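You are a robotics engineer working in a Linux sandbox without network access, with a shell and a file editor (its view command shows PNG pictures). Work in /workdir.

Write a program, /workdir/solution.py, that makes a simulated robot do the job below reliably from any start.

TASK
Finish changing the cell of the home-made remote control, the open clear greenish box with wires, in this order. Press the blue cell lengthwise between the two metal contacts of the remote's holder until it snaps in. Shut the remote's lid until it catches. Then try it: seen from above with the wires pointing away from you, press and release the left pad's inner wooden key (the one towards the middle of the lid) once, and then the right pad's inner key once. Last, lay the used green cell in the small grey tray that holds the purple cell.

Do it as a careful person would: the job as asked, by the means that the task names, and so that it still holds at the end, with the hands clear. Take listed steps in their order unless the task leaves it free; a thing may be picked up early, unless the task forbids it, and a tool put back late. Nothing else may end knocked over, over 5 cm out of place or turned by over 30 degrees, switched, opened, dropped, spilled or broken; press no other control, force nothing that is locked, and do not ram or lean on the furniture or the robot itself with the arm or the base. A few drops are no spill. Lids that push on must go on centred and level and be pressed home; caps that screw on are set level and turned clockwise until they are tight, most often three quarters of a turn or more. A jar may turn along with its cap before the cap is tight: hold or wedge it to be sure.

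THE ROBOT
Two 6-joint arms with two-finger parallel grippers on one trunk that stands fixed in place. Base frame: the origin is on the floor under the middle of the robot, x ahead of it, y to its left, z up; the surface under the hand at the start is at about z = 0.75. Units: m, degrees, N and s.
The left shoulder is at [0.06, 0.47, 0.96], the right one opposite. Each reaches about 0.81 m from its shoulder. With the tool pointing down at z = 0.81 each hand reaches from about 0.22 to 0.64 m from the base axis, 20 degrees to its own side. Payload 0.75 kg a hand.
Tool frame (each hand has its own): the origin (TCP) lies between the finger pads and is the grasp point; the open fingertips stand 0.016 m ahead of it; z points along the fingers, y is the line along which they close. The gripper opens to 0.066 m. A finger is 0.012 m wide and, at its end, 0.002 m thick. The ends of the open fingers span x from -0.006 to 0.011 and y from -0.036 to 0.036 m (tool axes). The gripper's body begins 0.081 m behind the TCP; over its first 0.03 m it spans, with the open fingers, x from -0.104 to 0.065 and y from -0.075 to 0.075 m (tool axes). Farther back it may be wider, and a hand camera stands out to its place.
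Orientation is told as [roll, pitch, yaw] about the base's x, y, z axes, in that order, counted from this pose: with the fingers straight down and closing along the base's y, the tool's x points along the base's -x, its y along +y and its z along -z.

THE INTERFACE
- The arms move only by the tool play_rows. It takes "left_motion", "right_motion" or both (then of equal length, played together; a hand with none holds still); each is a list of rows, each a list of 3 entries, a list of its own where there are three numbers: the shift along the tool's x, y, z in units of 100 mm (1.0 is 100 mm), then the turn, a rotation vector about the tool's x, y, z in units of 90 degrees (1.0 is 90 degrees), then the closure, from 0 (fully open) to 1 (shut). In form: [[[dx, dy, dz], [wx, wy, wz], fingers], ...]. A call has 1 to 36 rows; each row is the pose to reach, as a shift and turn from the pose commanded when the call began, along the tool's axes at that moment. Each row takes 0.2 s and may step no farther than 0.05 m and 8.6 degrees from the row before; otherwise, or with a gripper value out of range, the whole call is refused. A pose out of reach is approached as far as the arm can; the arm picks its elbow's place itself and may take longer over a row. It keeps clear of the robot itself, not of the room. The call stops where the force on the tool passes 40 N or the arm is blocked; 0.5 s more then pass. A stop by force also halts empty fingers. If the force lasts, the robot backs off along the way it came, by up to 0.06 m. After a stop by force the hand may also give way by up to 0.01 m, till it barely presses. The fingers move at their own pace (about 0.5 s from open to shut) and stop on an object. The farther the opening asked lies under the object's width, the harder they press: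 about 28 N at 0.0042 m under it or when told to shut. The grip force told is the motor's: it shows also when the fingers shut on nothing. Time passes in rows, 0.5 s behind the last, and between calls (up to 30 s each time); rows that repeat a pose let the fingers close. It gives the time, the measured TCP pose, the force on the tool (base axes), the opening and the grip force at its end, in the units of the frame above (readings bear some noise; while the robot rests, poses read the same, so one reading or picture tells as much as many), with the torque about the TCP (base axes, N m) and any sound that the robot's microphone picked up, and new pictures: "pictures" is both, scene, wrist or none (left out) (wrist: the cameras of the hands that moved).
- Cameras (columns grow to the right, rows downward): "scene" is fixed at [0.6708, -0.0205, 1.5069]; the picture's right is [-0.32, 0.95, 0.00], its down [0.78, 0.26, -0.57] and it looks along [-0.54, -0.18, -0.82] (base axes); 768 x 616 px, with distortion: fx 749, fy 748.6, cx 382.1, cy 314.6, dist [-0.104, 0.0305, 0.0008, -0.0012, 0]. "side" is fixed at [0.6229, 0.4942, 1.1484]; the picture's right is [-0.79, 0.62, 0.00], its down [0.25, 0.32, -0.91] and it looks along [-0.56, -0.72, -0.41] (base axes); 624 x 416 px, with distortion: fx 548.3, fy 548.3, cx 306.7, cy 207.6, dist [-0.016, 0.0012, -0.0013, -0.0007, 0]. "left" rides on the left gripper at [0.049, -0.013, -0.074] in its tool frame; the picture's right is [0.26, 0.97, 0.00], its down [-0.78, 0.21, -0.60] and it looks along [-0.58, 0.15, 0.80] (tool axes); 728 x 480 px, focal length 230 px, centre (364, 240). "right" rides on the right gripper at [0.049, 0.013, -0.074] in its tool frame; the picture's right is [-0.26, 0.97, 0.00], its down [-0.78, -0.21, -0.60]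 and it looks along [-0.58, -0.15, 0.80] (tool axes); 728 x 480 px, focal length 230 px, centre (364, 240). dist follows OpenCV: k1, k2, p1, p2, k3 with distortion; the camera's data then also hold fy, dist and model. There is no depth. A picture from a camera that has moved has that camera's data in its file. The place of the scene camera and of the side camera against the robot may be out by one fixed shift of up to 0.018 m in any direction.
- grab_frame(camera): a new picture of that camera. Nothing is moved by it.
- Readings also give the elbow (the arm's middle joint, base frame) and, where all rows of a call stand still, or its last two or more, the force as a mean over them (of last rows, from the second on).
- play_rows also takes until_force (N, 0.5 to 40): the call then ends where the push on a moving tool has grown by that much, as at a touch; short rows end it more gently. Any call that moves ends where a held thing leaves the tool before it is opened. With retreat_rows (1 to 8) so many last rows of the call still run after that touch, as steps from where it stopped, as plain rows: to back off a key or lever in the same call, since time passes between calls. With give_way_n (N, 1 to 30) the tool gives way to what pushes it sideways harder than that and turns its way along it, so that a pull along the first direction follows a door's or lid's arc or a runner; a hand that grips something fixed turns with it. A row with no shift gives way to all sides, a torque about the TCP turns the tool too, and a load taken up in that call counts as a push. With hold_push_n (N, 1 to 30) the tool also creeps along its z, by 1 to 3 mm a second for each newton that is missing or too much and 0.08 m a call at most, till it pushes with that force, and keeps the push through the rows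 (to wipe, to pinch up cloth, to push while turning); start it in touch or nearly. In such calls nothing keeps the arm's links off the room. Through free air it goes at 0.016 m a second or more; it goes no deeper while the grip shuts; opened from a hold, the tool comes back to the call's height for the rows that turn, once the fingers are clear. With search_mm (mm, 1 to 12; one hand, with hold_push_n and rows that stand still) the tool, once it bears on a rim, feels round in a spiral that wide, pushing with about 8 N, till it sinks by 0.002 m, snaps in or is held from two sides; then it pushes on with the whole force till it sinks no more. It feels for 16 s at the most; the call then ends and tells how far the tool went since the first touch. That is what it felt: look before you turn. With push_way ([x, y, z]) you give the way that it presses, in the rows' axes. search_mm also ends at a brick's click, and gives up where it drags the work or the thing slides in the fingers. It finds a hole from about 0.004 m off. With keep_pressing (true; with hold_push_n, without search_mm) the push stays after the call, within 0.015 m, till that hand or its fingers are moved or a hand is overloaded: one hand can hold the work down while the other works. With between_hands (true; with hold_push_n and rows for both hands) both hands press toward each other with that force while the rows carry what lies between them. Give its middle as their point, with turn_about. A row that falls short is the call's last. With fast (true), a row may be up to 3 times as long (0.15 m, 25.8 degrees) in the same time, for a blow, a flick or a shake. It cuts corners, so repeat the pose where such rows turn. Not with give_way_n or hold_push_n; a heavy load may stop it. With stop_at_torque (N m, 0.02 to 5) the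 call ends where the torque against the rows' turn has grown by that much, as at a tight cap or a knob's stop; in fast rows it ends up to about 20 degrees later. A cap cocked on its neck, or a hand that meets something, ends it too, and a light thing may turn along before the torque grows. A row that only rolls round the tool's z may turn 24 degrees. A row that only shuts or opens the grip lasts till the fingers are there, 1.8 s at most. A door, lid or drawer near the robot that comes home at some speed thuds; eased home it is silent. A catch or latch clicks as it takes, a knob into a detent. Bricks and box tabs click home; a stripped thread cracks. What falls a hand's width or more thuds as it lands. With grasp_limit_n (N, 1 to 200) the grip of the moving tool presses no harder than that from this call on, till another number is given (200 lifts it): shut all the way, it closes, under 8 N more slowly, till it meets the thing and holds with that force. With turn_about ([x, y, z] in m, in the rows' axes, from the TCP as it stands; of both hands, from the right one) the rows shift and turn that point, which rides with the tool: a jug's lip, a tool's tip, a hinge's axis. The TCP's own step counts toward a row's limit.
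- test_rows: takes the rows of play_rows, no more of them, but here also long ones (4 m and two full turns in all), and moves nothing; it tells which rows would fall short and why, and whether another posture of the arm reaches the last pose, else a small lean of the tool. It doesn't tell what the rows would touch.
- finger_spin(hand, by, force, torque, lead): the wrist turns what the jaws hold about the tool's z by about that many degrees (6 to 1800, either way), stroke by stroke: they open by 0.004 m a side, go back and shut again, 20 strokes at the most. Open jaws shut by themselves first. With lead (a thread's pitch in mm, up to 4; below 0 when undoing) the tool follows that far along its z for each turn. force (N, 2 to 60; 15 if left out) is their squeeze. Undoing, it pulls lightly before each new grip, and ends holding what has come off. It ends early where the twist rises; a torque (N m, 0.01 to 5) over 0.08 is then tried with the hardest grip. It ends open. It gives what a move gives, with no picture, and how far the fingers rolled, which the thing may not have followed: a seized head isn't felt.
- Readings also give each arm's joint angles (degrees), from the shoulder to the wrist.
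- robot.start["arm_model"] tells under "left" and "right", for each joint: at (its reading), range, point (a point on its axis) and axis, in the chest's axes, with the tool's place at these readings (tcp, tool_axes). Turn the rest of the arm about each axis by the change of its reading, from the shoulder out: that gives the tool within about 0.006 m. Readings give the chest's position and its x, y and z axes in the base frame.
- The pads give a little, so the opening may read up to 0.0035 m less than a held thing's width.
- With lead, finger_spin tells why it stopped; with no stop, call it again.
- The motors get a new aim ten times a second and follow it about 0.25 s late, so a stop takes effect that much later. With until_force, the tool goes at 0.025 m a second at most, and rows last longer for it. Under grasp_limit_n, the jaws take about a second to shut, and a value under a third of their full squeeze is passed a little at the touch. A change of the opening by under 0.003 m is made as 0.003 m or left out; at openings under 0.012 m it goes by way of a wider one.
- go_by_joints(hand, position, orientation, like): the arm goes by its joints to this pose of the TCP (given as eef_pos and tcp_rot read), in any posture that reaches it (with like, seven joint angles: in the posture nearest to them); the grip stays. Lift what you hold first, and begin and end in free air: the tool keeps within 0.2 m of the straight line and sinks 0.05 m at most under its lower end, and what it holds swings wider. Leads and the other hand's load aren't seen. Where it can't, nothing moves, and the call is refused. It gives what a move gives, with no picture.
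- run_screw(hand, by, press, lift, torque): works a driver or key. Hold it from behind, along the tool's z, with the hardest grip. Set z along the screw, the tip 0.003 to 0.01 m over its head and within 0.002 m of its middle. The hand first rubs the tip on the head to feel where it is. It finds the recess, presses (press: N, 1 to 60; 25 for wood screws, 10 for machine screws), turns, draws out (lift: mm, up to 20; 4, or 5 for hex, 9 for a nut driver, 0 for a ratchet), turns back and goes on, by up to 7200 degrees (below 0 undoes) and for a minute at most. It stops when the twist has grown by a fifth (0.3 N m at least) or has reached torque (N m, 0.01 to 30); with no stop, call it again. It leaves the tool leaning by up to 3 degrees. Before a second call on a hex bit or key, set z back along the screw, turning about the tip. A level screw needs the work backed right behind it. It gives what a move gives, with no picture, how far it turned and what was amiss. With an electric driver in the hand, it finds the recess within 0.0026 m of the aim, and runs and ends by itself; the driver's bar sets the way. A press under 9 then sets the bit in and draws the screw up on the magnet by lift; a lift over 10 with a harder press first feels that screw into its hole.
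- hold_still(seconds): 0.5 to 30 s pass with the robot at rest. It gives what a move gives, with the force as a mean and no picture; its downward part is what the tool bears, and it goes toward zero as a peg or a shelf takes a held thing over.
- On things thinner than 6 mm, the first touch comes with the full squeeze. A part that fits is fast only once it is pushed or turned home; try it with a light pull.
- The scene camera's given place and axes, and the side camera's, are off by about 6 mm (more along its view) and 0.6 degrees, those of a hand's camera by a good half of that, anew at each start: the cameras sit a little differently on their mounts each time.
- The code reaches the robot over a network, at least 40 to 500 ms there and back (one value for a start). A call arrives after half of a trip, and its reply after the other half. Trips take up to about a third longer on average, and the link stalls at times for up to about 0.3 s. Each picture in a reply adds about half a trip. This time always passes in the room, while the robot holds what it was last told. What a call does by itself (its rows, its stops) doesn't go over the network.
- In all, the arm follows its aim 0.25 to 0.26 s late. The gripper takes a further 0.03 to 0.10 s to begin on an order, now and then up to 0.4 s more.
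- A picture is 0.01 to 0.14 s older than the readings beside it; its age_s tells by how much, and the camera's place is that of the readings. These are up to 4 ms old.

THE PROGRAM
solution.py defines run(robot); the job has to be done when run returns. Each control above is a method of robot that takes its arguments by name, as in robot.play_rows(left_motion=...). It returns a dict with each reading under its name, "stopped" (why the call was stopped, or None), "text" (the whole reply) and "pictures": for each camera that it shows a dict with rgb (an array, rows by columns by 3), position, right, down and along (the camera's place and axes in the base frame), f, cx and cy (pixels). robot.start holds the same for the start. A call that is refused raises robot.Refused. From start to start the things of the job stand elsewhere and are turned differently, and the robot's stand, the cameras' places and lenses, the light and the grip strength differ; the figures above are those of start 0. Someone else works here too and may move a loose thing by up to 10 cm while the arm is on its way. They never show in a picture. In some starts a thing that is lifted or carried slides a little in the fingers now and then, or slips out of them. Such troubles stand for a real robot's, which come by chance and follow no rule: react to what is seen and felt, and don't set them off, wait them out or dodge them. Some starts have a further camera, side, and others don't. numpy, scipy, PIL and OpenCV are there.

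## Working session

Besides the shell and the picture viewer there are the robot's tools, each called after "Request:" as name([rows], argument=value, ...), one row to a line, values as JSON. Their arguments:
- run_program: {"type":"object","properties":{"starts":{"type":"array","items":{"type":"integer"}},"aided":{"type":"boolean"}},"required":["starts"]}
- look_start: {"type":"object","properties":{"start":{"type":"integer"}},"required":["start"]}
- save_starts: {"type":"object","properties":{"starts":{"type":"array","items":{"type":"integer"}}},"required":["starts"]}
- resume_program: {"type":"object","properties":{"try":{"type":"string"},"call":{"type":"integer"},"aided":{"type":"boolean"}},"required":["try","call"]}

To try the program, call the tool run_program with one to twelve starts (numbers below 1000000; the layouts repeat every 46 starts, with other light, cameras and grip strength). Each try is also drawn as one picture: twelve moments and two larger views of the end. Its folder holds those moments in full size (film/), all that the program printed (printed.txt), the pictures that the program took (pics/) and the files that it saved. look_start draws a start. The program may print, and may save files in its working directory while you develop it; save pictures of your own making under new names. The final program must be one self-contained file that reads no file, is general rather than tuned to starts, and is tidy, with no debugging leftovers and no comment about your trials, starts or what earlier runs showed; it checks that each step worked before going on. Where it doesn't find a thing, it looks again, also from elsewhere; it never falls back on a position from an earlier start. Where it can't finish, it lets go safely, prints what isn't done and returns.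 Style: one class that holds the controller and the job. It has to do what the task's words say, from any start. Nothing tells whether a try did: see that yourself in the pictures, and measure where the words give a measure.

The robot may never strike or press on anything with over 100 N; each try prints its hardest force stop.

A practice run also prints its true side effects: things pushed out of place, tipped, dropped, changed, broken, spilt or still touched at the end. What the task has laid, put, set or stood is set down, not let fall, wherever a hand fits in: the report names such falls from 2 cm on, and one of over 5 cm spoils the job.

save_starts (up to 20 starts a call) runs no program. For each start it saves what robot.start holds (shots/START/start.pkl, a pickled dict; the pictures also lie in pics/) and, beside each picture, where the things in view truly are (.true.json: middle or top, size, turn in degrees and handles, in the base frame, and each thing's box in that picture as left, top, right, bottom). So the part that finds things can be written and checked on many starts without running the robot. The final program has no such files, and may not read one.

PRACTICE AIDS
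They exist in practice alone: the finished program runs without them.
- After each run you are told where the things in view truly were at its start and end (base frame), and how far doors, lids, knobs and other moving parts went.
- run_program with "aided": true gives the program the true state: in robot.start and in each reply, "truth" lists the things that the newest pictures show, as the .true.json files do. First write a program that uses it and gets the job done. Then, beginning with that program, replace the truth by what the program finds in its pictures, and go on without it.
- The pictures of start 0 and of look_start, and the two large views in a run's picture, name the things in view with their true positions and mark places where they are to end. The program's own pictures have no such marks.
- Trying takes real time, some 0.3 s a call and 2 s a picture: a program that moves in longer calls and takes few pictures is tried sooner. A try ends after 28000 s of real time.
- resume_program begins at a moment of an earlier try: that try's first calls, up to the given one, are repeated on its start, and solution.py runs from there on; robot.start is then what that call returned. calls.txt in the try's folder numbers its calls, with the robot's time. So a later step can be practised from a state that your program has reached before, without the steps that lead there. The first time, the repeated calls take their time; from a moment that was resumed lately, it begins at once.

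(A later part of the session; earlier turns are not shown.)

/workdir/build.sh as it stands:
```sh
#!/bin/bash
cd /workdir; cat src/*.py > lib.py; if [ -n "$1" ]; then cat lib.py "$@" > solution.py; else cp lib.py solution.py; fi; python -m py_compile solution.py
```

```bash
cd /workdir; cat src/35_align.py src/38_models.py src/40_arm.py src/60_job.py; cat mkmodels.py
```

```text
# ---------------------------------------------------------------- drawn models and their match with a picture

TABLE_COLOUR = (58, 58, 56)


def parts_of(boxes, wires):
    """The corners (m), widths (m) and colours of boxes and wires given in mm, from the bottom up."""
    parts = []
    for x0, x1, y0, y1, z0, z1, top, side in boxes:
        ring = [(x0, y0), (x1, y0), (x1, y1), (x0, y1)]
        parts.append((z1, [(x, y, z1) for x, y in ring], 0, top))
        for a, b in zip(ring, ring[1:] + ring[:1]) if side else ():
            parts.append((z0 + 0.01 * z1, [(*a, z0), (*b, z0), (*b, z1), (*a, z1)], 0, side))
    for width, colour, points in wires:
        points = np.array(points, float).reshape(-1, 3)
        for _ in range(2):
            a, b = points[:-1], points[1:]
            inner = np.stack([0.75 * a + 0.25 * b, 0.25 * a + 0.75 * b], 1).reshape(-1, 3)[1:-1]
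            points = np.vstack([points[:1], inner, points[-1:]])
            parts.append(((a[2] + b[2] + width) / 2, [a, b, b, a], width, colour))
            if width > 1.9:
                parts.append(((a[2] + b[2] - width) / 2, [a, b, b, a], 1.5 * width, np.multiply(colour, 0.45)))
    _, corners, widths, colours = zip(*sorted(parts, key=lambda part: part[0]))
    return mm(*corners), mm(*widths), np.array(colours, float)


def rim_of(x0, x1, y0, y1, z, corner=4):
    """The points of a wire round a rectangle."""
    ring = np.array([(x1, y0), (x1, y1), (x0, y1), (x0, y0)], float)
    points = [point + corner * unit(other - point) for k, point in enumerate(ring) for other in (ring[k - 1], point, ring[k - 3])]
    return [(x, y, z) for x, y in [((x0 + x1) / 2, y0), *points, ((x0 + x1) / 2, y0)]]


def box_corners(x0, x1, y0, y1, z0, z1):
    return mm(*[(x, y, z) for x in (x0, x1) for y in (y0, y1) for z in (z0, z1)])


def model_of(hull, *layers):
    """A model to paint layer over layer, and to compare inside the outline of hull."""
    corners, widths, colours = (np.concatenate(column) for column in zip(*layers))
    return SimpleNamespace(hull=hull, corners=corners, widths=widths, paints=np.c_[colours, corners[..., 2].mean(1)].tolist())


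def draw(view, model, place, window, fine=3):
    """Colours, heights and mask of the model at place (camera frame) in a window of the picture."""
    def spots(points):
        return np.clip(((project(view, points) - window.origin) * window.scale + 0.5) * fine - 0.5, -2e4, 2e4)

    corners = carry(place, model.corners)
    along = corners[:, 1] - corners[:, 0]
    across = unit(np.cross(along, corners[:, 0])) * model.widths[:, None] / 2
    along = unit(along) * model.widths[:, None] / 8
    corners += across[:, None] * [[1], [1], [-1], [-1]] + along[:, None] * [[-1], [1], [1], [-1]]
    canvas = np.empty((window.size[1] * fine, window.size[0] * fine, 4), np.float32)
    canvas[:] = (*TABLE_COLOUR, 0)
    for quad, paint in zip(np.rint(spots(corners) * 16).astype(np.int32), model.paints):
        cv2.fillConvexPoly(canvas, quad, paint, 8, 4)
    canvas = cv2.resize(canvas, window.size, interpolation=cv2.INTER_AREA)
    mask = np.zeros(canvas.shape[:2], np.float32)
    cv2.fillConvexPoly(mask, cv2.convexHull(np.rint(spots(carry(place, model.hull)) / fine).astype(np.int32)), 1)
    return canvas[..., :3], canvas[..., 3], mask


def features(rgb):
    """Brightness and two colour contrasts, all but free of the light's strength."""
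    total = rgb.sum(-1) + 60
    red, green, blue = np.moveaxis(rgb, -1, 0)
    return np.stack([0.5 * np.log(total), 4 * (red - green) / total, 2 * (red + green - 2 * blue) / total], -1).astype(np.float32)


def detail(image, mask, sigma=0.9):
    """The band of detail of an image inside a mask."""
    fine, coarse = (blur(image * mask[..., None], s) / (blur(mask, s)[..., None] + 1e-3) for s in (sigma, 4 * sigma))
    return fine - coarse


def window_of(view, model, place, grain):
    """The part of the picture round the model, resampled to about grain metres a pixel."""
    hull = carry(place, model.hull)
    if hull[:, 2].min() < 0.02:
        return None
    scale = min(1.0, hull[:, 2].mean() / view.focal[0] / grain)
    pixels = project(view, hull)
    origin = np.maximum(pixels.min(0) - 6 / scale, 0).round()
    size = tuple(int(n) for n in (np.minimum(pixels.max(0) + 6 / scale, view.rgb.shape[1::-1]) - origin) * scale)
    if min(size) < 12:
        return None
    warp = np.array([[1 / scale, 0, origin[0]], [0, 1 / scale, origin[1]]])
    rgb, free = (cv2.warpAffine(image, warp, size, flags=cv2.INTER_LINEAR | cv2.WARP_INVERSE_MAP)
                 for image in (view.rgb if scale > 0.9 else blur(view.rgb, 0.45 / scale), view.free))
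    return SimpleNamespace(origin=origin, size=size, scale=scale, rgb=rgb, free=(free > 0.99).astype(np.float32))


def align(view, model, guess, spread, grains=(0.002, 0.001, 0.0005), start=None, steps=6):
    """Moves the model from guess till its drawing matches the picture; gives its pose and the correlation.

    spread tells how far the guess may be off, along and about the model's axes.
    """
    expected = inv(view.pose) @ guess
    place = expected if start is None else inv(view.pose) @ start
    stiffness = 1 / np.asarray(spread) ** 2
    score = 0.0
    for grain in grains:
        window = window_of(view, model, place, grain)
        if window is None:
            return guess, 0.0
        real = features(window.rgb)
        rays = rays_of(view, np.stack(np.meshgrid(*map(np.arange, window.size)), -1) / window.scale + window.origin)
        for _ in range(steps):
            rgb, height, mask = draw(view, model, place, window)
            mask *= window.free
            use = mask > 0
            if use.sum() < 100:
                return guess, 0.0
            made, seen = detail(features(blur(rgb, 0.6)), mask), detail(real, mask)[use]
            made *= np.sqrt((seen ** 2).sum(0) / ((made[use] ** 2).sum(0) + 1e-9)).clip(0.4, 1.5)
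            gx, gy = (np.gradient(made, axis=axis)[use] for axis in (1, 0))
            made, ray = made[use], rays[use]
            depth = (cv2.dilate(height, np.ones((3, 3)))[use] + place[:3, 2] @ place[:3, 3]) / (ray @ place[:3, 2])
            slope = np.stack([gx, gy, -gx * ray[:, :1] - gy * ray[:, 1:2]], -1) @ place[:3, :3]
            slope *= (view.focal[0] * window.scale / depth)[:, None, None]
            jacobian = np.concatenate([slope, np.cross(carry(inv(place), ray * depth[:, None])[:, None], slope)], -1)
            miss = ((made - seen) ** 2).sum(1)
            weight = cv2.erode(mask, np.ones((3, 3)))[use] / (1 + miss / (4 * np.median(miss) + 1e-9)) / (12 * miss.mean() + 1e-9)
            weighted = (jacobian * weight[:, None, None]).reshape(-1, 6).T
            offset = inv(place) @ expected
            step = np.linalg.solve(weighted @ jacobian.reshape(-1, 6) + np.diag(stiffness),
                                   weighted @ (made - seen).ravel() + stiffness * np.r_[offset[:3, 3], rotvec(offset)])
            place = place @ rigid(1.3 * step[:3], 1.3 * step[3:])
            score = float((made * seen).sum() / (norm(made) * norm(seen) + 1e-9))
            if max(norm(step[:3]), 0.04 * norm(step[3:])) < grain / 25:
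                break
    return view.pose @ place, score


def candidates(view, model, count=4, grain=0.003):
    """Likely poses of a model that lies on the table: its top view is turned and laid over the flattened picture."""
    level = TABLE + 0.008
    xs, ys = np.arange(*WORK_AREA[0], grain), np.arange(*WORK_AREA[1], grain)
    points = carry(inv(view.pose), np.stack([*np.meshgrid(xs, ys, indexing='ij'), np.full((len(xs), len(ys)), level)], -1))
    pixels = project(view, points)
    free = (sample(view.free, pixels) > 0.99) & (points[..., 2] > 0.4 * norm(points, axis=-1))
    free = free.astype(np.float32)
    flat = features(cv2.remap(blur(view.rgb, 1.0), pixels.astype(np.float32), None, cv2.INTER_LINEAR))
    flat = detail(flat, free) * free[..., None]
    half = int(norm(model.hull[:, :2], axis=1).max() / grain)
    above = SimpleNamespace(focal=np.full(2, 1 / grain), centre=np.full(2, half), dist=None)
    window = SimpleNamespace(origin=0, scale=1, size=(2 * half + 1,) * 2)
    best, yaws = np.zeros(free.shape, np.float32), np.zeros(free.shape)
    for yaw in np.radians(np.arange(0, 360, 8)):
        rgb, _, mask = draw(above, model, inv(frame((0, 0, 1.008), (0, 0, -1), (0, 1, 0))) @ rigid(turn=(0, 0, yaw)), window)
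        top = detail(features(rgb), mask) * mask[..., None]
        match = sum(cv2.filter2D(flat[..., k], -1, top[..., k], borderType=cv2.BORDER_CONSTANT) for k in range(3)) / norm(top)
        energy = cv2.filter2D((flat ** 2).sum(-1), -1, mask, borderType=cv2.BORDER_CONSTANT)
        match /= np.sqrt(np.maximum(energy, 0) + 0.1 * norm(top) ** 2)
        yaws[match > best] = yaw
        best = np.maximum(best, match)
    peaks = np.argwhere((best == cv2.dilate(best, np.ones((7, 7)))) & (best > 0.1))
    peaks = sorted(peaks, key=lambda peak: -best[tuple(peak)])[:count]
    return [rigid((xs[i], ys[j], TABLE), (0, 0, yaws[i, j])) for i, j in peaks]


def search(view, model, guesses=()):
    """The model's best pose anywhere in the picture, and its correlation."""
    spread = [0.02] * 3 + [0.1] * 3
    rough = [align(view, model, guess, spread, (0.004, 0.002)) for guess in [*guesses, *candidates(view, model)]]
    found = [align(view, model, pose, spread, (0.002, 0.001)) for pose, _ in sorted(rough, key=lambda one: -one[1])[:2]]
    return max(found, key=lambda one: one[1], default=(None, 0.0))


KEY, LID_EDGE, BLUE = (185, 168, 125), (150, 160, 130), (35, 85, 170)
LID_PARTS = parts_of([
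    (-23.4, -13.4, -3.3, 12.7, 25, 26.5, KEY, None), (17.1, 27.1, -1.3, 14.7, 25, 26.5, KEY, None),
    (-39.9, -23.9, 14.4, 24.4, 25, 26.5, KEY, None), (26.8, 42.8, 15.5, 25.5, 25, 26.5, KEY, None),
    (-40.3, -24.3, -12.1, -2.1, 25, 26.5, KEY, None), (26, 42, -12.1, -2.1, 25, 26.5, KEY, None),
    (-51.3, -41.3, -1.3, 14.7, 25, 26.5, KEY, None), (41.7, 51.7, -2.2, 13.8, 25, 26.5, KEY, None),
], [
    (0.9, LID_EDGE, rim_of(-50, 48.5, -37, 33.5, 20)), (0.7, LID_EDGE, rim_of(-47, 45.5, -34, 30.5, 21)),
    (0.7, LID_EDGE, [(-15, -34, 21), (-15, 30.5, 21)]), (0.7, LID_EDGE, [(-13, -34, 21), (-13, 30.5, 21)]),
    (0.7, LID_EDGE, [(13, -34, 21), (13, 30.5, 21)]), (0.7, LID_EDGE, [(15, -34, 21), (15, 30.5, 21)]),
])
CELL_PARTS = parts_of([], [(12.5, BLUE, [(-22, -22.2, 9), (22.4, -22.2, 9)])])

TRAY_RIM, TRAY_WALL, TRAY_FLOOR, PURPLE = (135, 138, 145), (75, 80, 86), (125, 127, 133), (105, 60, 150)
TRAY = model_of(box_corners(-44, 44, -39, 39, 0, 14), parts_of([
    (-40.5, 40.5, -35.5, 35.5, 0, 1, TRAY_WALL, None), (-37, 37, -32, 32, 0, 3, TRAY_FLOOR, None),
    (-42, -39.5, -36, 36, 3, 14, TRAY_RIM, TRAY_WALL), (39.5, 42, -36, 36, 3, 14, TRAY_RIM, TRAY_WALL),
    (-41, 41, -37, -34.5, 3, 14, TRAY_RIM, TRAY_WALL), (-41, 41, 34.5, 37, 3, 14, TRAY_RIM, TRAY_WALL),
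    (-39, 39, -12.7, -10.3, 3.1, 9, TRAY_RIM, TRAY_WALL), (-39, 39, 10.3, 12.7, 3.1, 9, TRAY_RIM, TRAY_WALL),
], [(12.5, PURPLE, [(-22.5, 24, 11), (22.5, 24, 11)])]))

HINGE = mm(0, -37.7, 14)
SEAT = mm(0.2, -22.2, 9)
INNER_KEYS = {'left': mm(-17.4, 5.3, 26.5), 'right': mm(21.1, 6.7, 26.5)}
LID_OPEN = np.radians(122)


def lid_pose(angle):
    """Takes points of the shut lid to where they are when it is open by angle."""
    return turned(np.eye(4), (angle, 0, 0), HINGE)


def remote_model(lid, loaded):
    """The remote with its lid open by the angle lid, with or without the cell in its holder."""
    corners, widths, colours = LID_PARTS
    hull = box_corners(-51, 49.5, -40, 35, 0, 14)
    if lid < 0.5:
        hull = np.vstack([hull, carry(lid_pose(lid), box_corners(-53, 53, -6, 28, 26, 27))])
    return model_of(hull, BOX_PARTS, *[CELL_PARTS] * loaded, (carry(lid_pose(lid), corners), widths, colours))


# ---------------------------------------------------------------- arms

HANDS = ('left', 'right')
DOWN = np.diag([-1.0, 1.0, -1.0])
WRIST_TO_TOOL = np.array([[0, 0, 1.0], [0, 1, 0], [-1, 0, 0]])
MOST_STRETCH = 0.982
STIFFNESS = np.array([250.0, 246.0, 700.0, 115.0, 115.0, 115.0])


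def tool_pose(position, angles):
    pose = rigid(position)
    pose[:3, :3] = Rotation.from_euler('xyz', angles, degrees=True).as_matrix() @ DOWN
    return pose


def wrist_of(arm, pose):
    return pose[:3, 3] - arm.hand * pose[:3, 2] - arm.shoulder


def stretch(arm, pose):
    return norm(wrist_of(arm, pose)) / (arm.upper + arm.fore)


def joints_of(arm, pose):
    """Waist, shoulder, elbow and the three wrist angles for a tool pose."""
    x, y, z = wrist_of(arm, pose)
    bend = np.arccos(np.clip((x * x + y * y + z * z - arm.upper ** 2 - arm.fore ** 2) / (2 * arm.upper * arm.fore), -1, 1))
    waist = np.arctan2(y, x)
    pitch = np.arctan2(-z, np.hypot(x, y)) - np.arctan2(arm.fore * np.sin(bend), arm.upper + arm.fore * np.cos(bend))
    w = (rigid(turn=(0, 0, waist)) @ rigid(turn=(0, pitch + bend, 0)))[:3, :3].T @ pose[:3, :3] @ WRIST_TO_TOOL.T
    return np.array([waist, pitch, bend, np.arctan2(w[1, 0], -w[2, 0]), np.arccos(w[0, 0]), np.arctan2(w[0, 1], w[0, 2])])


def pose_of(arm, q):
    pose = rigid(arm.shoulder, (0, 0, q[0])) @ rigid(turn=(0, q[1], 0)) @ rigid((arm.upper, 0, 0), (0, q[2], 0))
    pose = pose @ rigid((arm.fore, 0, 0), (q[3], 0, 0)) @ rigid(turn=(0, q[4], 0)) @ rigid((arm.hand, 0, 0), (q[5], 0, 0))
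    pose[:3, :3] = pose[:3, :3] @ WRIST_TO_TOOL
    return pose


def give_of(arm, q, force):
    """How far the joints must be commanded past q for the fingertips to push with this force."""
    tip = carry(pose_of(arm, q), TIP)
    jacobian = np.array([carry(pose_of(arm, q + 1e-5 * step), TIP) - tip for step in np.eye(6)]) / 1e-5
    return jacobian @ force / STIFFNESS


def leaned(arm, pose, most=MOST_STRETCH, about=TIP):
    """The pose, leaned about a point of the tool towards the shoulder as far as the arm's length asks."""
    about = carry(pose, about)
    for _ in range(240):
        if stretch(arm, pose) <= most:
            break
        pose = turned(pose, 0.004 * unit(np.cross(pose[:3, 2], wrist_of(arm, pose))), about)
    return pose


def tip_at(point, across, along=(0, 0, -1)):
    """The tool pose with its fingertips at point, pointing along, and with its camera on the side across."""
    return frame(point, along, across) @ rigid(-TIP)


def way_between(arm, start, goal, pace):
    """Poses along the straight way, with the wrist's roll kept inside its range."""
    roll = joints_of(arm, start)[5], joints_of(arm, goal)[5]
    count = int(max(norm(goal[:3, 3] - start[:3, 3]) / pace, abs(roll[1] - roll[0]) / 0.11,
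                    norm(rotvec(inv(start) @ goal)) / 0.11)) + 1
    most = max(MOST_STRETCH, stretch(arm, start), stretch(arm, goal)) + 1e-6
    poses = []
    for share in np.arange(1, count + 1) / count:
        between = start + share * (goal - start)
        pose = leaned(arm, frame(between[:3, 3], between[:3, 2], (-1, 0, 0)), most)
        poses.append(pose @ rigid(turn=(0, 0, roll[0] + share * (roll[1] - roll[0]) - joints_of(arm, pose)[5])))
    return poses


# ---------------------------------------------------------------- the controller and the job

class CellChange:
    def __init__(self, robot):
        self.robot = robot
        self.arms = {}
        start = robot.start
        for name in HANDS:
            model = start['arm_model'][name]
            shoulder, elbow, wrist, tcp = (np.array(model['point'] + [model['tcp']]) + start['chest position'])[[1, 3, 5, 7]]
            at = tool_pose(start[name + '_eef_pos'], start[name + '_tcp_rot'])
            mount = inv(view_of(start['pictures'][name]).pose) @ at
            self.arms[name] = SimpleNamespace(
                name=name, side=np.sign(shoulder[1]), shoulder=shoulder, upper=norm(elbow - shoulder), fore=norm(wrist - elbow),
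                hand=norm(tcp - wrist), at=at, aim=at, opening=start[name + '_opening'], closure=0.0, told_mount=mount, mount=mount,
                lag=np.radians([[-0.15, 0.4, 0.4, -0.3, -0.2, -0.1], [0.15, 2.8, 0.6, 0.3, 0.2, 0.1]]))

    # ------------------------------------------------------------ moving

    def read(self, reply):
        for arm in self.arms.values():
            arm.at = tool_pose(reply[arm.name + '_eef_pos'], reply[arm.name + '_tcp_rot'])
            arm.opening = reply[arm.name + '_opening']
        return reply

    def take_over(self, arm):
        """Makes the commanded pose, from which rows are counted, a known one."""
        arm.aim = arm.at
        angles = Rotation.from_matrix(arm.at[:3, :3] @ DOWN).as_euler('xyz', degrees=True)
        self.read(self.robot.go_by_joints(hand=arm.name, position=arm.at[:3, 3].tolist(), orientation=angles.tolist()))

    def play(self, arm, aims, gap=None, **options):
        """Commands these poses one after the other, with the fingers gap apart."""
        if gap is not None:
            arm.closure = float(np.clip(1 - gap / 0.066, 0, 1))
        aims = list(aims)
        while aims:
            rows, last, back = [], arm.aim, inv(arm.aim)
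            while aims and len(rows) < 36 and norm(rotvec(back @ last)) < 2.8:
                step = inv(last) @ aims[0]
                parts = np.ceil(max(norm(step[:3, 3]) / 0.045, norm(rotvec(step)) / 0.14))
                last = aims.pop(0) if parts <= 1 else last @ rigid(step[:3, 3] / parts, rotvec(step) / parts)
                row = back @ last
                rows.append([(row[:3, 3] * 10).tolist(), (rotvec(row) * 2 / np.pi).tolist(), arm.closure])
            arm.aim = last
            reply = self.read(self.robot.play_rows(**{arm.name + '_motion': rows}, pictures='none', **options))
            if reply['stopped']:
                arm.aim = arm.at
                break
        return reply

    def move(self, arm, *goals, pace=0.03, gap=None, learn=True):
        """Takes the tool through the goals, each joint led by the lag that it shows in its direction of travel."""
        poses = [arm.at]
        for goal in goals:
            poses += way_between(arm, poses[-1], goal, pace)
        q = joints_of(arm, arm.at)
        lag = q - joints_of(arm, arm.aim)
        travel, aims = np.zeros(6), []
        for pose in poses[1:]:
            step = joints_of(arm, pose) - q
            wanted = np.where(np.abs(step) > 6e-4, np.where(step > 0, *arm.lag), lag)
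            if abs(wanted[1] - lag[1]) > 0.015:
                aims.append(pose_of(arm, q - wanted))
            travel = np.where(travel * step > 0, travel + step, step)
            q, lag = q + step, wanted
            aims.append(pose_of(arm, q - lag))
        reply = self.play(arm, aims + aims[-1:], gap)
        if learn and not reply['stopped']:
            seen = joints_of(arm, arm.at) - joints_of(arm, arm.aim)
            for joint in np.nonzero(np.abs(travel) > 0.01)[0]:
                way = int(travel[joint] < 0)
                arm.lag[way, joint] += 0.5 * np.clip(seen[joint] - arm.lag[way, joint], -0.02, 0.02)
        return reply

    def set_gap(self, arm, gap, **options):
        return self.play(arm, [arm.aim] * 3, gap, **options)

    def park(self, arm):
        self.move(arm, tool_pose([0.33, 0.36 * arm.side, 1.0], [0, 0, 0]))

    # ------------------------------------------------------------ looking

    def grab(self, camera):
        return view_of(self.robot.grab_frame(camera=camera)['pictures'][camera])

    def look(self, arm):
        """A picture of the hand's camera, with the tool's pose at that moment."""
        view = self.grab(arm.name)
        view.tool = view.pose @ arm.told_mount
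        view.pose = view.tool @ inv(arm.mount)
        mask_fingers(view, arm.mount, arm.opening)
        return view

    def calibrate(self, arm):
        """Finds how the camera sits on the hand by looking at the fingers against the wall."""
        self.move(arm, tool_pose([0.45, 0.3 * arm.side, 1.05], [0, -55, 0]))
        views, gaps = [], (0.066, 0.03)
        for gap in gaps:
            self.set_gap(arm, gap)
            views.append(self.grab(arm.name))
        arm.mount, share = fit_mount(views, gaps, arm.told_mount)
        return share


import pickle,numpy as np,os,textwrap
COL,BOX,WIRE,RIMS=pickle.load(open('model.pkl','rb'))
names=dict(FLOOR='FLOOR',WALL='WALL',RIM='RIM',BAND='RIM_SHADE',SW='SWITCH',SWS='SWITCH_SIDE',BTN='PLUNGER',WOOD='WOOD',WOODS='WOOD_SIDE',FOIL='FOIL',FOILS='FOIL_SIDE',RED='RED',TEAL='TEAL',PURPLE='VIOLET',DARK='DARK',HINGE='KNUCKLE')
def n(x): return ('%.1f'%x).replace('-0.0','0.0').rstrip('0').rstrip('.')
def col(c): return '('+', '.join(str(int(np.clip(round(v),0,255))) for v in c)+')'
def pack(items,indent='    ',width=128):
    out,line=[],indent
    for it in items:
        if len(line)+len(it)+1>width and line.strip(): out.append(line.rstrip()); line=indent
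        if len(it)+len(indent)>width:
            w=textwrap.wrap(it+',',width,initial_indent=indent,subsequent_indent=indent+' '); out+=w; continue
        line+=it+', '
    if line.strip(): out.append(line.rstrip())
    return '\n'.join(out)
def boxes(B,nm): return pack(['('+', '.join([n(v) for v in b[:6]]+[nm.get(b[6],'None'),nm.get(b[7],'None')])+')' for b in B])
def wires(W,nm): return pack([f"({n(w[0])}, {nm[w[1]]}, ["+', '.join('('+', '.join(n(v) for v in w[2][i:i+3])+')' for i in range(0,len(w[2]),3))+'])' for w in W])
s="""# ---------------------------------------------------------------- the remote and the tray (mm)
# The remote's x axis points to the right and its y axis towards the wires; z counts from its underside.
# A box is (x0, x1, y0, y1, z0, z1, top colour, side colour), a wire is (width, colour, points).

"""
ks=list(COL)
for i in range(0,len(ks),4): s+=', '.join(names[k] for k in ks[i:i+4])+' = '+', '.join(col(COL[k]) for k in ks[i:i+4])+'\n'
s+="\nBOX_PARTS = parts_of([\n"+boxes(BOX,names)+"\n], [\n"+wires(WIRE,names)+"\n"
for w,i,z in RIMS: s+=f"    ({n(w)}, RIM, rim_of({n(-49.8+i)}, {n(48.3-i)}, {n(-37.3+i)}, {n(33-i)}, {n(z)})),\n"
s+="])\n"
open('src/37_models.py','w').write(s)
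```

```bash
cd /workdir; python mkmodels.py; ./build.sh; cat src/37_models.py; cat dbg.py; cat e5.py; cat show.py; cat geo.py
```

```text
# ---------------------------------------------------------------- the remote and the tray (mm)
# The remote's x axis points to the right and its y axis towards the wires; z counts from its underside.
# A box is (x0, x1, y0, y1, z0, z1, top colour, side colour), a wire is (width, colour, points).

FLOOR, WALL, RIM, SWITCH = (143, 154, 158), (82, 87, 70), (157, 163, 138), (49, 50, 55)
SWITCH_SIDE, PLUNGER, WOOD, WOOD_SIDE = (36, 30, 24), (214, 67, 48), (191, 175, 127), (63, 55, 33)
FOIL, FOIL_SIDE, RED, TEAL = (187, 187, 196), (67, 62, 51), (176, 84, 74), (41, 84, 111)
VIOLET, DARK, KNUCKLE, RIM_SHADE = (86, 59, 97), (56, 60, 64), (179, 183, 163), (116, 122, 94)

BOX_PARTS = parts_of([
    (-50.1, 48.4, -37.5, 33.3, 0, 0.6, WALL, None), (-47.6, 46.2, -35.4, 31, 0, 1, FLOOR, None),
    (-49.2, -47.8, -36.7, 32.7, 2, 14, RIM_SHADE, WALL), (46, 47.6, -36.6, 32.6, 2, 14, RIM_SHADE, WALL),
    (-49.1, 47.5, -36.7, -35.5, 2, 14, RIM_SHADE, WALL), (-49, 47.5, 31.4, 33.4, 2, 14, RIM_SHADE, WALL),
    (-41.1, -28.7, -10.6, -4.8, 2, 11.6, SWITCH, SWITCH_SIDE), (-21.4, -15.7, -3.9, 8.5, 2, 10.9, SWITCH, SWITCH_SIDE),
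    (-47.3, -41.5, 3, 15.5, 2, 12, SWITCH, SWITCH_SIDE), (-35.9, -23.2, 15.6, 21.9, 2, 11.8, SWITCH, SWITCH_SIDE),
    (25.4, 38.1, -10, -4.6, 2, 11.5, SWITCH, SWITCH_SIDE), (19.3, 25.4, 2.7, 15.3, 2, 11.8, SWITCH, SWITCH_SIDE),
    (40.2, 46, -2.7, 9.8, 2, 11.3, SWITCH, SWITCH_SIDE), (31.3, 44.3, 17.1, 23.1, 2, 10.3, SWITCH, SWITCH_SIDE),
    (-30.6, 31.4, -14.5, -12.3, 2, 10, WOOD, WOOD_SIDE), (-30.5, 31.3, -32, -29.7, 2, 10.3, WOOD, WOOD_SIDE),
    (-32.4, -32, -28.7, -13.3, 2, 10.4, WOOD, WOOD_SIDE), (-31.4, -25.5, -29.9, -15.1, 2, 12, FOIL, FOIL_SIDE),
    (25.8, 32.1, -28.9, -13.8, 2, 11.8, FOIL, FOIL_SIDE), (-29.1, -14.8, -38.7, -37.1, 0, 13.5, KNUCKLE, None),
    (-9.9, -5.8, -39.7, -37.2, 0, 13.2, KNUCKLE, None), (1.1, 5.3, -39.7, -37.1, 0, 13.2, KNUCKLE, None),
    (13.1, 27.2, -38.7, -37.1, 0, 13.5, KNUCKLE, None), (-40.6, -30.3, 4.3, 13.5, 0, 4, DARK, None),
    (30.6, 39.6, 2.1, 14.9, 0, 5.4, DARK, None), (-2.3, 7.2, 33.4, 36.3, 0, 11.3, KNUCKLE, None),
    (33, 35.7, -8.9, -5.6, 0, 13.5, PLUNGER, None), (41.9, 45.2, 4.7, 7.2, 0, 12.6, PLUNGER, None),
    (20.7, 24.2, 5.1, 7.9, 0, 12.8, PLUNGER, None), (34.1, 36.8, 18.8, 22.1, 0, 12.7, PLUNGER, None),
    (-33.9, -31, -9.4, -5.9, 0, 13.2, PLUNGER, None), (-20.3, -16.9, 3.5, 6.4, 0, 12.9, PLUNGER, None),
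    (-46.7, -43.5, 5.2, 8.1, 0, 12.9, PLUNGER, None), (-33.3, -30.7, 17.8, 21, 0, 12.7, PLUNGER, None),
], [
    (1.9, TEAL, [(-32.3, -25.5, 6.2), (-38.3, -29.1, 9.5), (-44.8, -26.8, 11.8), (-44.4, -19.9, 14.8), (-34.3, -14.1, 16.1),
     (-20.4, -10, 16), (-16, 0, 15.6), (-11.3, 5, 15.9), (6.6, 9, 14.7), (19.8, 10.3, 13.5)]),
    (1.8, RED, [(-28.9, 3.6, 5.8), (-21.3, -6.2, 11.3), (-5.9, -10.3, 13.8), (7.5, -6.8, 12.8), (19.5, -4.8, 13.2), (26.5, -7.6,
     11.8)]),
    (2.3, DARK, [(-0.7, 33, 8.1), (-1.5, 20.6, 6.9), (-8.7, 13.5, 4.4), (-30.6, 13.1, 4.8)]),
    (0.8, RED, [(-0.6, 33.2, 9.6), (-2.3, 21.4, 7.9), (-9.1, 13.4, 7.8), (-23.5, 13, 9.2)]),
    (1.1, VIOLET, [(-2.2, 33.9, 9), (-3.2, 21.7, 8.5), (-8.7, 13.8, 11.4), (-23.6, 13.3, 10.5)]),
    (2.7, DARK, [(3.4, 33, 8.3), (2.5, 17.6, 7.6), (9.4, 12, 8.1), (22.4, 11.5, 11.2), (34.5, 8.6, 11.6)]),
    (1.3, RED, [(3.1, 32.7, 9.6), (1.8, 17.7, 9.3), (9, 11.8, 9.3), (21.9, 11.2, 13.9), (34.3, 8.3, 14.3)]),
    (1.3, VIOLET, [(1.1, 33.4, 11), (0.3, 17.5, 9.4), (8.6, 10.6, 10.1)]),
    (1.3, VIOLET, [(20.6, 9.4, 15.2), (35.2, 7.5, 13.8)]),
    (2, RED, [(-35, 19.9, 14.1), (-34.3, 9.9, 14.3), (-34.6, 1.2, 14.6), (-37.8, -4.3, 14.6)]),
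    (1.4, RED, [(-32.2, 16.9, 12.4), (-31.7, 7.7, 14.5), (-36.8, 7.8, 13.2)]),
    (2, RED, [(31.8, -6.5, 13.5), (36.9, 0.2, 15.5), (35.5, 8.2, 16.3), (33, 15.9, 13.2)]),
    (1.5, RED, [(32.8, 15.8, 13.8), (27.9, 18.6, 13.4), (16.9, 17.4, 11.3), (11.4, 18.2, 6.6)]),
    (1.6, RED, [(12.3, 12.3, 12.4), (19.1, 14.8, 14.3), (20.9, 24.5, 14.4), (27.3, 30.4, 11.2)]),
    (0.9, VIOLET, [(10.5, 19.5, 4.8), (15.8, 21.5, 7), (31.5, 19.8, 10.7)]),
    (1.9, VIOLET, [(-40.2, 21.1, 5.3), (-46, 23.2, 9.1), (-45.5, 29, 13.3), (-37.8, 30.3, 12.4), (-34.8, 24.7, 8.4)]),
    (0.2, DARK, [(10.5, 7.3, 4.3), (21.1, -1.1, 3.4), (33.4, 1.9, 3.4)]),
    (1.7, RED, [(36.5, 14.1, 10.5), (40.3, 7.3, 13.8), (37.5, 4.1, 12.8)]),
    (0.4, RIM, rim_of(-49.4, 47.9, -36.9, 32.6, 13.9)),
    (1.2, RIM, rim_of(-48.2, 46.7, -35.7, 31.4, 13.8)),
])
import pickle,sys
np.set_printoptions(precision=1,suppress=True,linewidth=200)
class Dbg(CellChange):
    def __init__(self,robot):
        self.pics=[]; self.calls=[]; self.truth={}; self.f=open('log.txt','w'); self.reply=robot.start; self.tag=''
        super().__init__(robot); self.note(robot.start)
    def say(self,*a): print(*a,file=self.f,flush=True)
    def note(self,reply):
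        for t in reply.get('truth') or []:
            n=t['name']
            if n=='lithium cell':
                c=np.array(t['centre']); known={k:norm(c-self.truth[k]['centre']) for k in ('blue','green','purple') if k in self.truth}
                n='purple' if (t['tilt']>5 and c[1]>0.03 and abs(t['yaw']+89)<3 and c[2]<0.765) else None
                if n is None:
                    for k,d in known.items():
                        if d<0.003: n=k
                if n is None: n='blue' if ('blue' not in self.truth and t['yaw']==-90) else 'green' if 'green' not in self.truth else self.moving
            if 'centre' in t: self.truth[n]=t
    moving='blue'
    def read(self,reply):
        super().read(reply); self.reply=reply
        self.calls.append(dict(tag=self.tag,t=reply['t'],arms={n:(a.at,a.aim,a.opening) for n,a in self.arms.items()},r={k:v for k,v in reply.items() if k not in('pictures','truth','arm_model')}))
        extra=[k for k in reply if not k.startswith(('left_','right_','chest')) and k not in('t','stopped','text','pictures','truth') and 'joints allow' not in k]
        if reply['stopped'] or extra: self.say('  !!',reply['t'],reply['stopped'],{k:reply[k] for k in extra})
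        return reply
    def grab(self,camera):
        reply=self.robot.grab_frame(camera=camera); self.note(reply); v=view_of(reply['pictures'][camera])
        v.cam=camera; v.tag=self.tag; v.truth=dict(self.truth); v.n=len(self.pics)
        if camera in HANDS: v.mount=self.arms[camera].mount; v.opening=self.arms[camera].opening
        self.pics.append(v); return v
    def move(self,arm,*goals,**k):
        r=super().move(arm,*goals,**k); g=goals[-1]
        self.say('   move',self.tag,arm.name,r['t'],'err',(arm.at[:3,3]-g[:3,3])*1e3,np.degrees(rotvec(arm.at@inv(g))),'str %.3f'%stretch(arm,g),'lag',np.degrees(joints_of(arm,arm.at)-joints_of(arm,arm.aim)))
        return r
    def save(self):
        for v in self.pics: v.rgb=v.rgb.astype(np.uint8); v.free=v.free.astype(np.uint8)
        pickle.dump(dict(pics=self.pics,calls=self.calls,arms=self.arms),open('log.pkl','wb'))
    def true_remote(self):
        t=self.truth['remote control']; return rigid([*t['centre'][:2],t['foot_top_z'][0]],[0,0,np.radians(t['yaw'])])
    def true_cell(self,k):
        t=self.truth[k]; return rigid(t['centre'],[0,0,np.radians(t['yaw'])])
def run(robot):
    j=Dbg(robot)
    try: main(j)
    finally: j.save()
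def blob_cell(view,colour,near):
    m=((blur(tint(view,colour),1)>0.12)*(view.free>0)).astype(np.uint8)
    n,lab,st,cen=cv2.connectedComponentsWithStats(m)
    best=None
    for i in range(1,n):
        if st[i,4]<30: continue
        p=on_level(view,np.argwhere(lab==i)[:,::-1],0.757); c=p.mean(0); d=norm(c-near[:3,3])
        if best is None or d<best[0]: best=d,c,np.linalg.svd(p-c,full_matrices=False)[2][0]
    return frame(best[1],(0,0,1),best[2]*np.sign(best[2]@near[:3,0]))
def see_remote(j,a,W,wide=False):
    v=j.look(a)
    offs=((0,0),(.008,0),(-.008,0),(0,.008),(0,-.008)) if wide else ((0,0),)
    T,s=max((align(v,OPEN_BOX,W,[.02]*3+[.08]*3 if wide else [.004]*3+[.02]*3,grains=(0.004,0.002,0.001,0.0005)[not wide:],start=W@rigid([dx,dy,0])) for dx,dy in offs),key=lambda t:t[1])
    D=inv(W)@T; j.say('remote',v.n,j.tag,round(s,2),D[:3,3]*1e3,np.degrees(rotvec(D)),'tip',carry(inv(T)@v.tool,TIP)*1e3); v.remote=T
    return T,v
def state(j):
    t=j.truth; W=j.true_remote(); b=t['blue']
    j.say('TRUTH',j.tag,'rc',t['remote control']['centre'],t['remote control']['yaw'],t['remote control']['tilt'],'cell',carry(inv(W),b['centre'])*1e3,b['yaw'],b['tilt'],'lid',t['remote control lid']['now'])

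import os
START=int(os.getcwd().split('start')[-1])
def main(j):
    for a in j.arms.values():
        j.take_over(a); j.tag='finger'; j.say('calib',j.calibrate(a)); j.park(a)
    j.tag='clear'; j.grab('scene')
    a=j.arms['right']; C=j.true_cell('blue'); W=j.true_remote()
    def roll(T): return abs(joints_of(a,T)[5])
    s=min((1,-1),key=lambda s:max(roll(tip_at(C[:3,3],s*C[:3,0])),roll(tip_at(W[:3,3],s*W[:3,0])))); j.say('s',s)
    j.tag='blue'
    j.move(a,leaned(a,tip_at(C[:3,3]+[0,0,0.10],s*C[:3,0])),gap=0.04)
    for z in (0.05,0.025,None):
        v=j.look(a); G=blob_cell(v,'blue',C); C,sh,vis=fit_cell([v],'blue',G,[.005,.005,.005,.07,.1]); v.cell=C
        j.say('cell',v.n,round(sh,2),round(vis,2),(C[:3,3]-j.truth['blue']['centre'])*1e3,np.degrees(rotvec(inv(j.true_cell('blue'))@C)))
        if z: j.move(a,leaned(a,tip_at(C[:3,3]+[0,0,z],s*C[:3,0])),pace=0.015,gap=0.03)
    G=frame(C[:3,3]+[0,0,-0.003],np.cross(C[:3,0],np.cross(C[:3,0],[0,0,1])),s*C[:3,0])@rigid(-TIP)
    j.move(a,leaned(a,G),pace=0.008)
    v=j.look(a); C,sh,vis=fit_cell([v],'blue',C,[.003,.003,.003,.05,.1]); v.cell=C; H=inv(v.tool)@C; j.say('before grip',v.n,round(sh,2),vis,(H[:3,3]-TIP)*1e3,H[:3,0]*57.3)
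    r=j.set_gap(a,0.0); j.say('grip',a.opening,r['right_grip_force'])
    j.tag='held'
    H=frame(H[:3,3]*[1,0,1],(0,0,-1),(1,0,0))@rigid(turn=(0,np.arcsin(H[2,0]*np.sign(H[0,0])),0))
    def held():
        v=j.look(a); C,sh,vis=fit_cell([v],'blue',v.tool@H,[.003,.0005,.002,.05,.01]); G=inv(v.tool)@C; v.cell=C; j.say('held',v.n,round(sh,2),round(vis,2),(G[:3,3]-TIP)*1e3,G[:3,0]*57.3,a.opening)
    held()
    j.move(a,leaned(a,rigid([0,0,0.11])@a.at)); held()
    SEAT=mm(0,-22,0)
    def over(W,z): return leaned(a,W@frame(SEAT+[-0.0007,0,z],(0,0,1),(s,0,0))@inv(H))
    j.move(a,over(W,0.115)); j.tag='over'
    W,v=see_remote(j,a,W,True); state(j)
    for z in (0.06,0.035,0.024,0.019,0.016,0.014):
        j.move(a,over(W,z),pace=0.01,learn=z>0.02); W,v=see_remote(j,a,W)
        if z<0.03: j.say('  z',z,'cell in remote',carry(inv(W)@a.at,H[:3,3])*1e3); state(j)
    held()
    j.tag='released'
    j.set_gap(a,0.019)
    j.move(a,rigid(W[:3,2]*0.03)@a.at,pace=0.01); W,v=see_remote(j,a,W); state(j)
    def push(pose,forces,word):
        q=joints_of(a,pose); d=-W[:3,2]
        for F in forces:
            give=give_of(a,q,F*d); r=j.play(a,[pose_of(a,q-[0,0.005,0.007,0,0,0]+give)]*2)
            e=carry(inv(W),carry(a.at,TIP))-carry(inv(W),carry(pose,TIP))
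            j.say('   F',F,r['right_force'],e*1e3,np.degrees(joints_of(a,a.at)-joints_of(a,a.aim)),r.get('heard'),a.opening); j.look(a); state(j)
            if r.get('heard') and word: break
    X,gap={8:(0.016,0.006),26:(0.0,0.006),10:(0.016,0.0)}[START]
    j.move(a,W@tip_at(SEAT+[X,0,0.035],(s,0,0)),pace=0.01,gap=gap); W,v=see_remote(j,a,W)
    j.tag='press'
    j.move(a,W@tip_at(SEAT+[X,0,0.026],(s,0,0)),pace=0.005); W,v=see_remote(j,a,W); state(j)
    push(W@tip_at(SEAT+[X,0,0.021],(s,0,0)),range(0,36,4),'snap')
    j.move(a,W@tip_at(SEAT+[0,0,0.1],(s,0,0)),pace=0.01,gap=0); W,v=see_remote(j,a,W); state(j)
    j.tag='lid'; W0=j.true_remote()
    def lid(deg,r,t): c,n=np.cos(np.radians(deg)),np.sin(np.radians(deg)); return leaned(a,W@tip_at(mm(2,-37.7+r*c-t*n,14+r*n+t*c),(s,0,0)))
    j.move(a,leaned(a,W@tip_at(mm(2,-96,100),(s,0,0))),leaned(a,W@tip_at(mm(2,-96,62),(s,0,0))),pace=0.015); j.look(a); state(j)
    for deg in (110,95,80,65,50,35,20):
        j.move(a,lid(deg+7,60,10),lid(deg,60,10),pace=0.006); j.look(a); state(j)
    j.grab('side'); W=W@inv(W0)@j.true_remote(); W0=j.true_remote()
    j.move(a,W@tip_at(mm(2,26,40),(s,0,0)),pace=0.006); j.look(a); state(j)
    j.move(a,W@tip_at(mm(2,26,27),(s,0,0)),pace=0.006); j.look(a); state(j)
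    push(W@tip_at(mm(2,26,22),(s,0,0)),range(0,28,3),'click')
    j.tag='shut'
    for p in ((2,26,60),(0,0,110),(0,0,60),(-18,5,40)):
        j.move(a,W@tip_at(mm(*p),(s,0,0)),pace=0.015); j.look(a); state(j)
    W=W@inv(W0)@j.true_remote(); j.grab('scene')
    for name,(x,y) in (('left',(-17,5.5)),('right',(20.5,6.7))):
        j.tag=name
        j.move(a,W@tip_at(mm(x,y,45),(s,0,0)),W@tip_at(mm(x,y,33),(s,0,0)),pace=0.008)
        for z in (29,27,25,23,21,19):
            r=j.move(a,W@tip_at(mm(x,y,z),(s,0,0)),learn=False) if z==29 else j.play(a,[pose_of(a,joints_of(a,W@tip_at(mm(x,y,z),(s,0,0)))-[0,0.005,0.007,0,0,0])]*2)
            j.look(a); j.say(' key',z,carry(inv(W),carry(a.at,TIP))*1e3,r['right_force'],r.get('heard'),{k[:-4]:t['now'] for k,t in j.truth.items() if k.endswith(('key','flag')) and abs(t['now'])>1e-4})
        j.move(a,W@tip_at(mm(x,y,45),(s,0,0)),pace=0.008); j.look(a); state(j)
    j.tag='shut'
    for yaw in (0,90,180,270):
        T=W@rigid(turn=(0,0,np.radians(yaw)))@tip_at(mm(-10,0,70),(1,0,0))
        if roll(T)<2.8: j.move(a,leaned(a,T),gap=0.066); j.look(a)
from lib import *
import pickle,sys,glob
from sheet import sheet
def load(run):
    L=pickle.load(open(glob.glob(f'runs/{run}*/log.pkl')[0],'rb'))
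    for v in L['pics']: v.rgb=v.rgb.astype(np.float32); v.free=v.free.astype(np.float32)
    return L
def pic(v,crop=None,k=2,cell=True,pts=None):
    x0,y0,x1,y1=crop or (0,0,*v.rgb.shape[1::-1])
    im=cv2.resize(np.ascontiguousarray(v.rgb[y0:y1,x0:x1,::-1]).astype(np.uint8),None,fx=k,fy=k,interpolation=cv2.INTER_CUBIC)
    P=[]
    if cell and hasattr(v,'cell'): P+=list(cell_outline(v,inv(v.pose)@v.cell)[0])
    if pts is not None: P+=list(project(v,carry(inv(v.pose),pts)))
    for p in P:
        ok=sample(v.free,p[None])[0]>.99
        cv2.circle(im,tuple(((p-[x0,y0]+.5)*k-.5).round().astype(int)),1,(0,255,255) if ok else (0,0,255),-1)
    cv2.putText(im,f'{v.n} {v.tag}',(3,14),0,.5,(255,255,255),1)
    return im
import json,pickle,numpy as np,cv2
def truth(s,c='scene'):
    return json.load(open(f'shots/{s}/pics/000_{c}.true.json'))['things']
def start(s): return pickle.load(open(f'shots/{s}/start.pkl','rb'))
def proj(p,P):
    P=np.atleast_2d(np.asarray(P,float)); d=P-p['position']
    z=d@p['along']; x=d@p['right']/z; y=d@p['down']/z
    if 'dist' in p and p['dist'] is not None:
        k1,k2,p1,p2,k3=p['dist']; r2=x*x+y*y; f=1+k1*r2+k2*r2*r2+k3*r2**3
        x,y=x*f+2*p1*x*y+p2*(r2+2*x*x), y*f+p1*(r2+2*y*y)+2*p2*x*y
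    return np.stack([p['cx']+p['f']*x,p['cy']+p.get('fy',p['f'])*y],-1)
```

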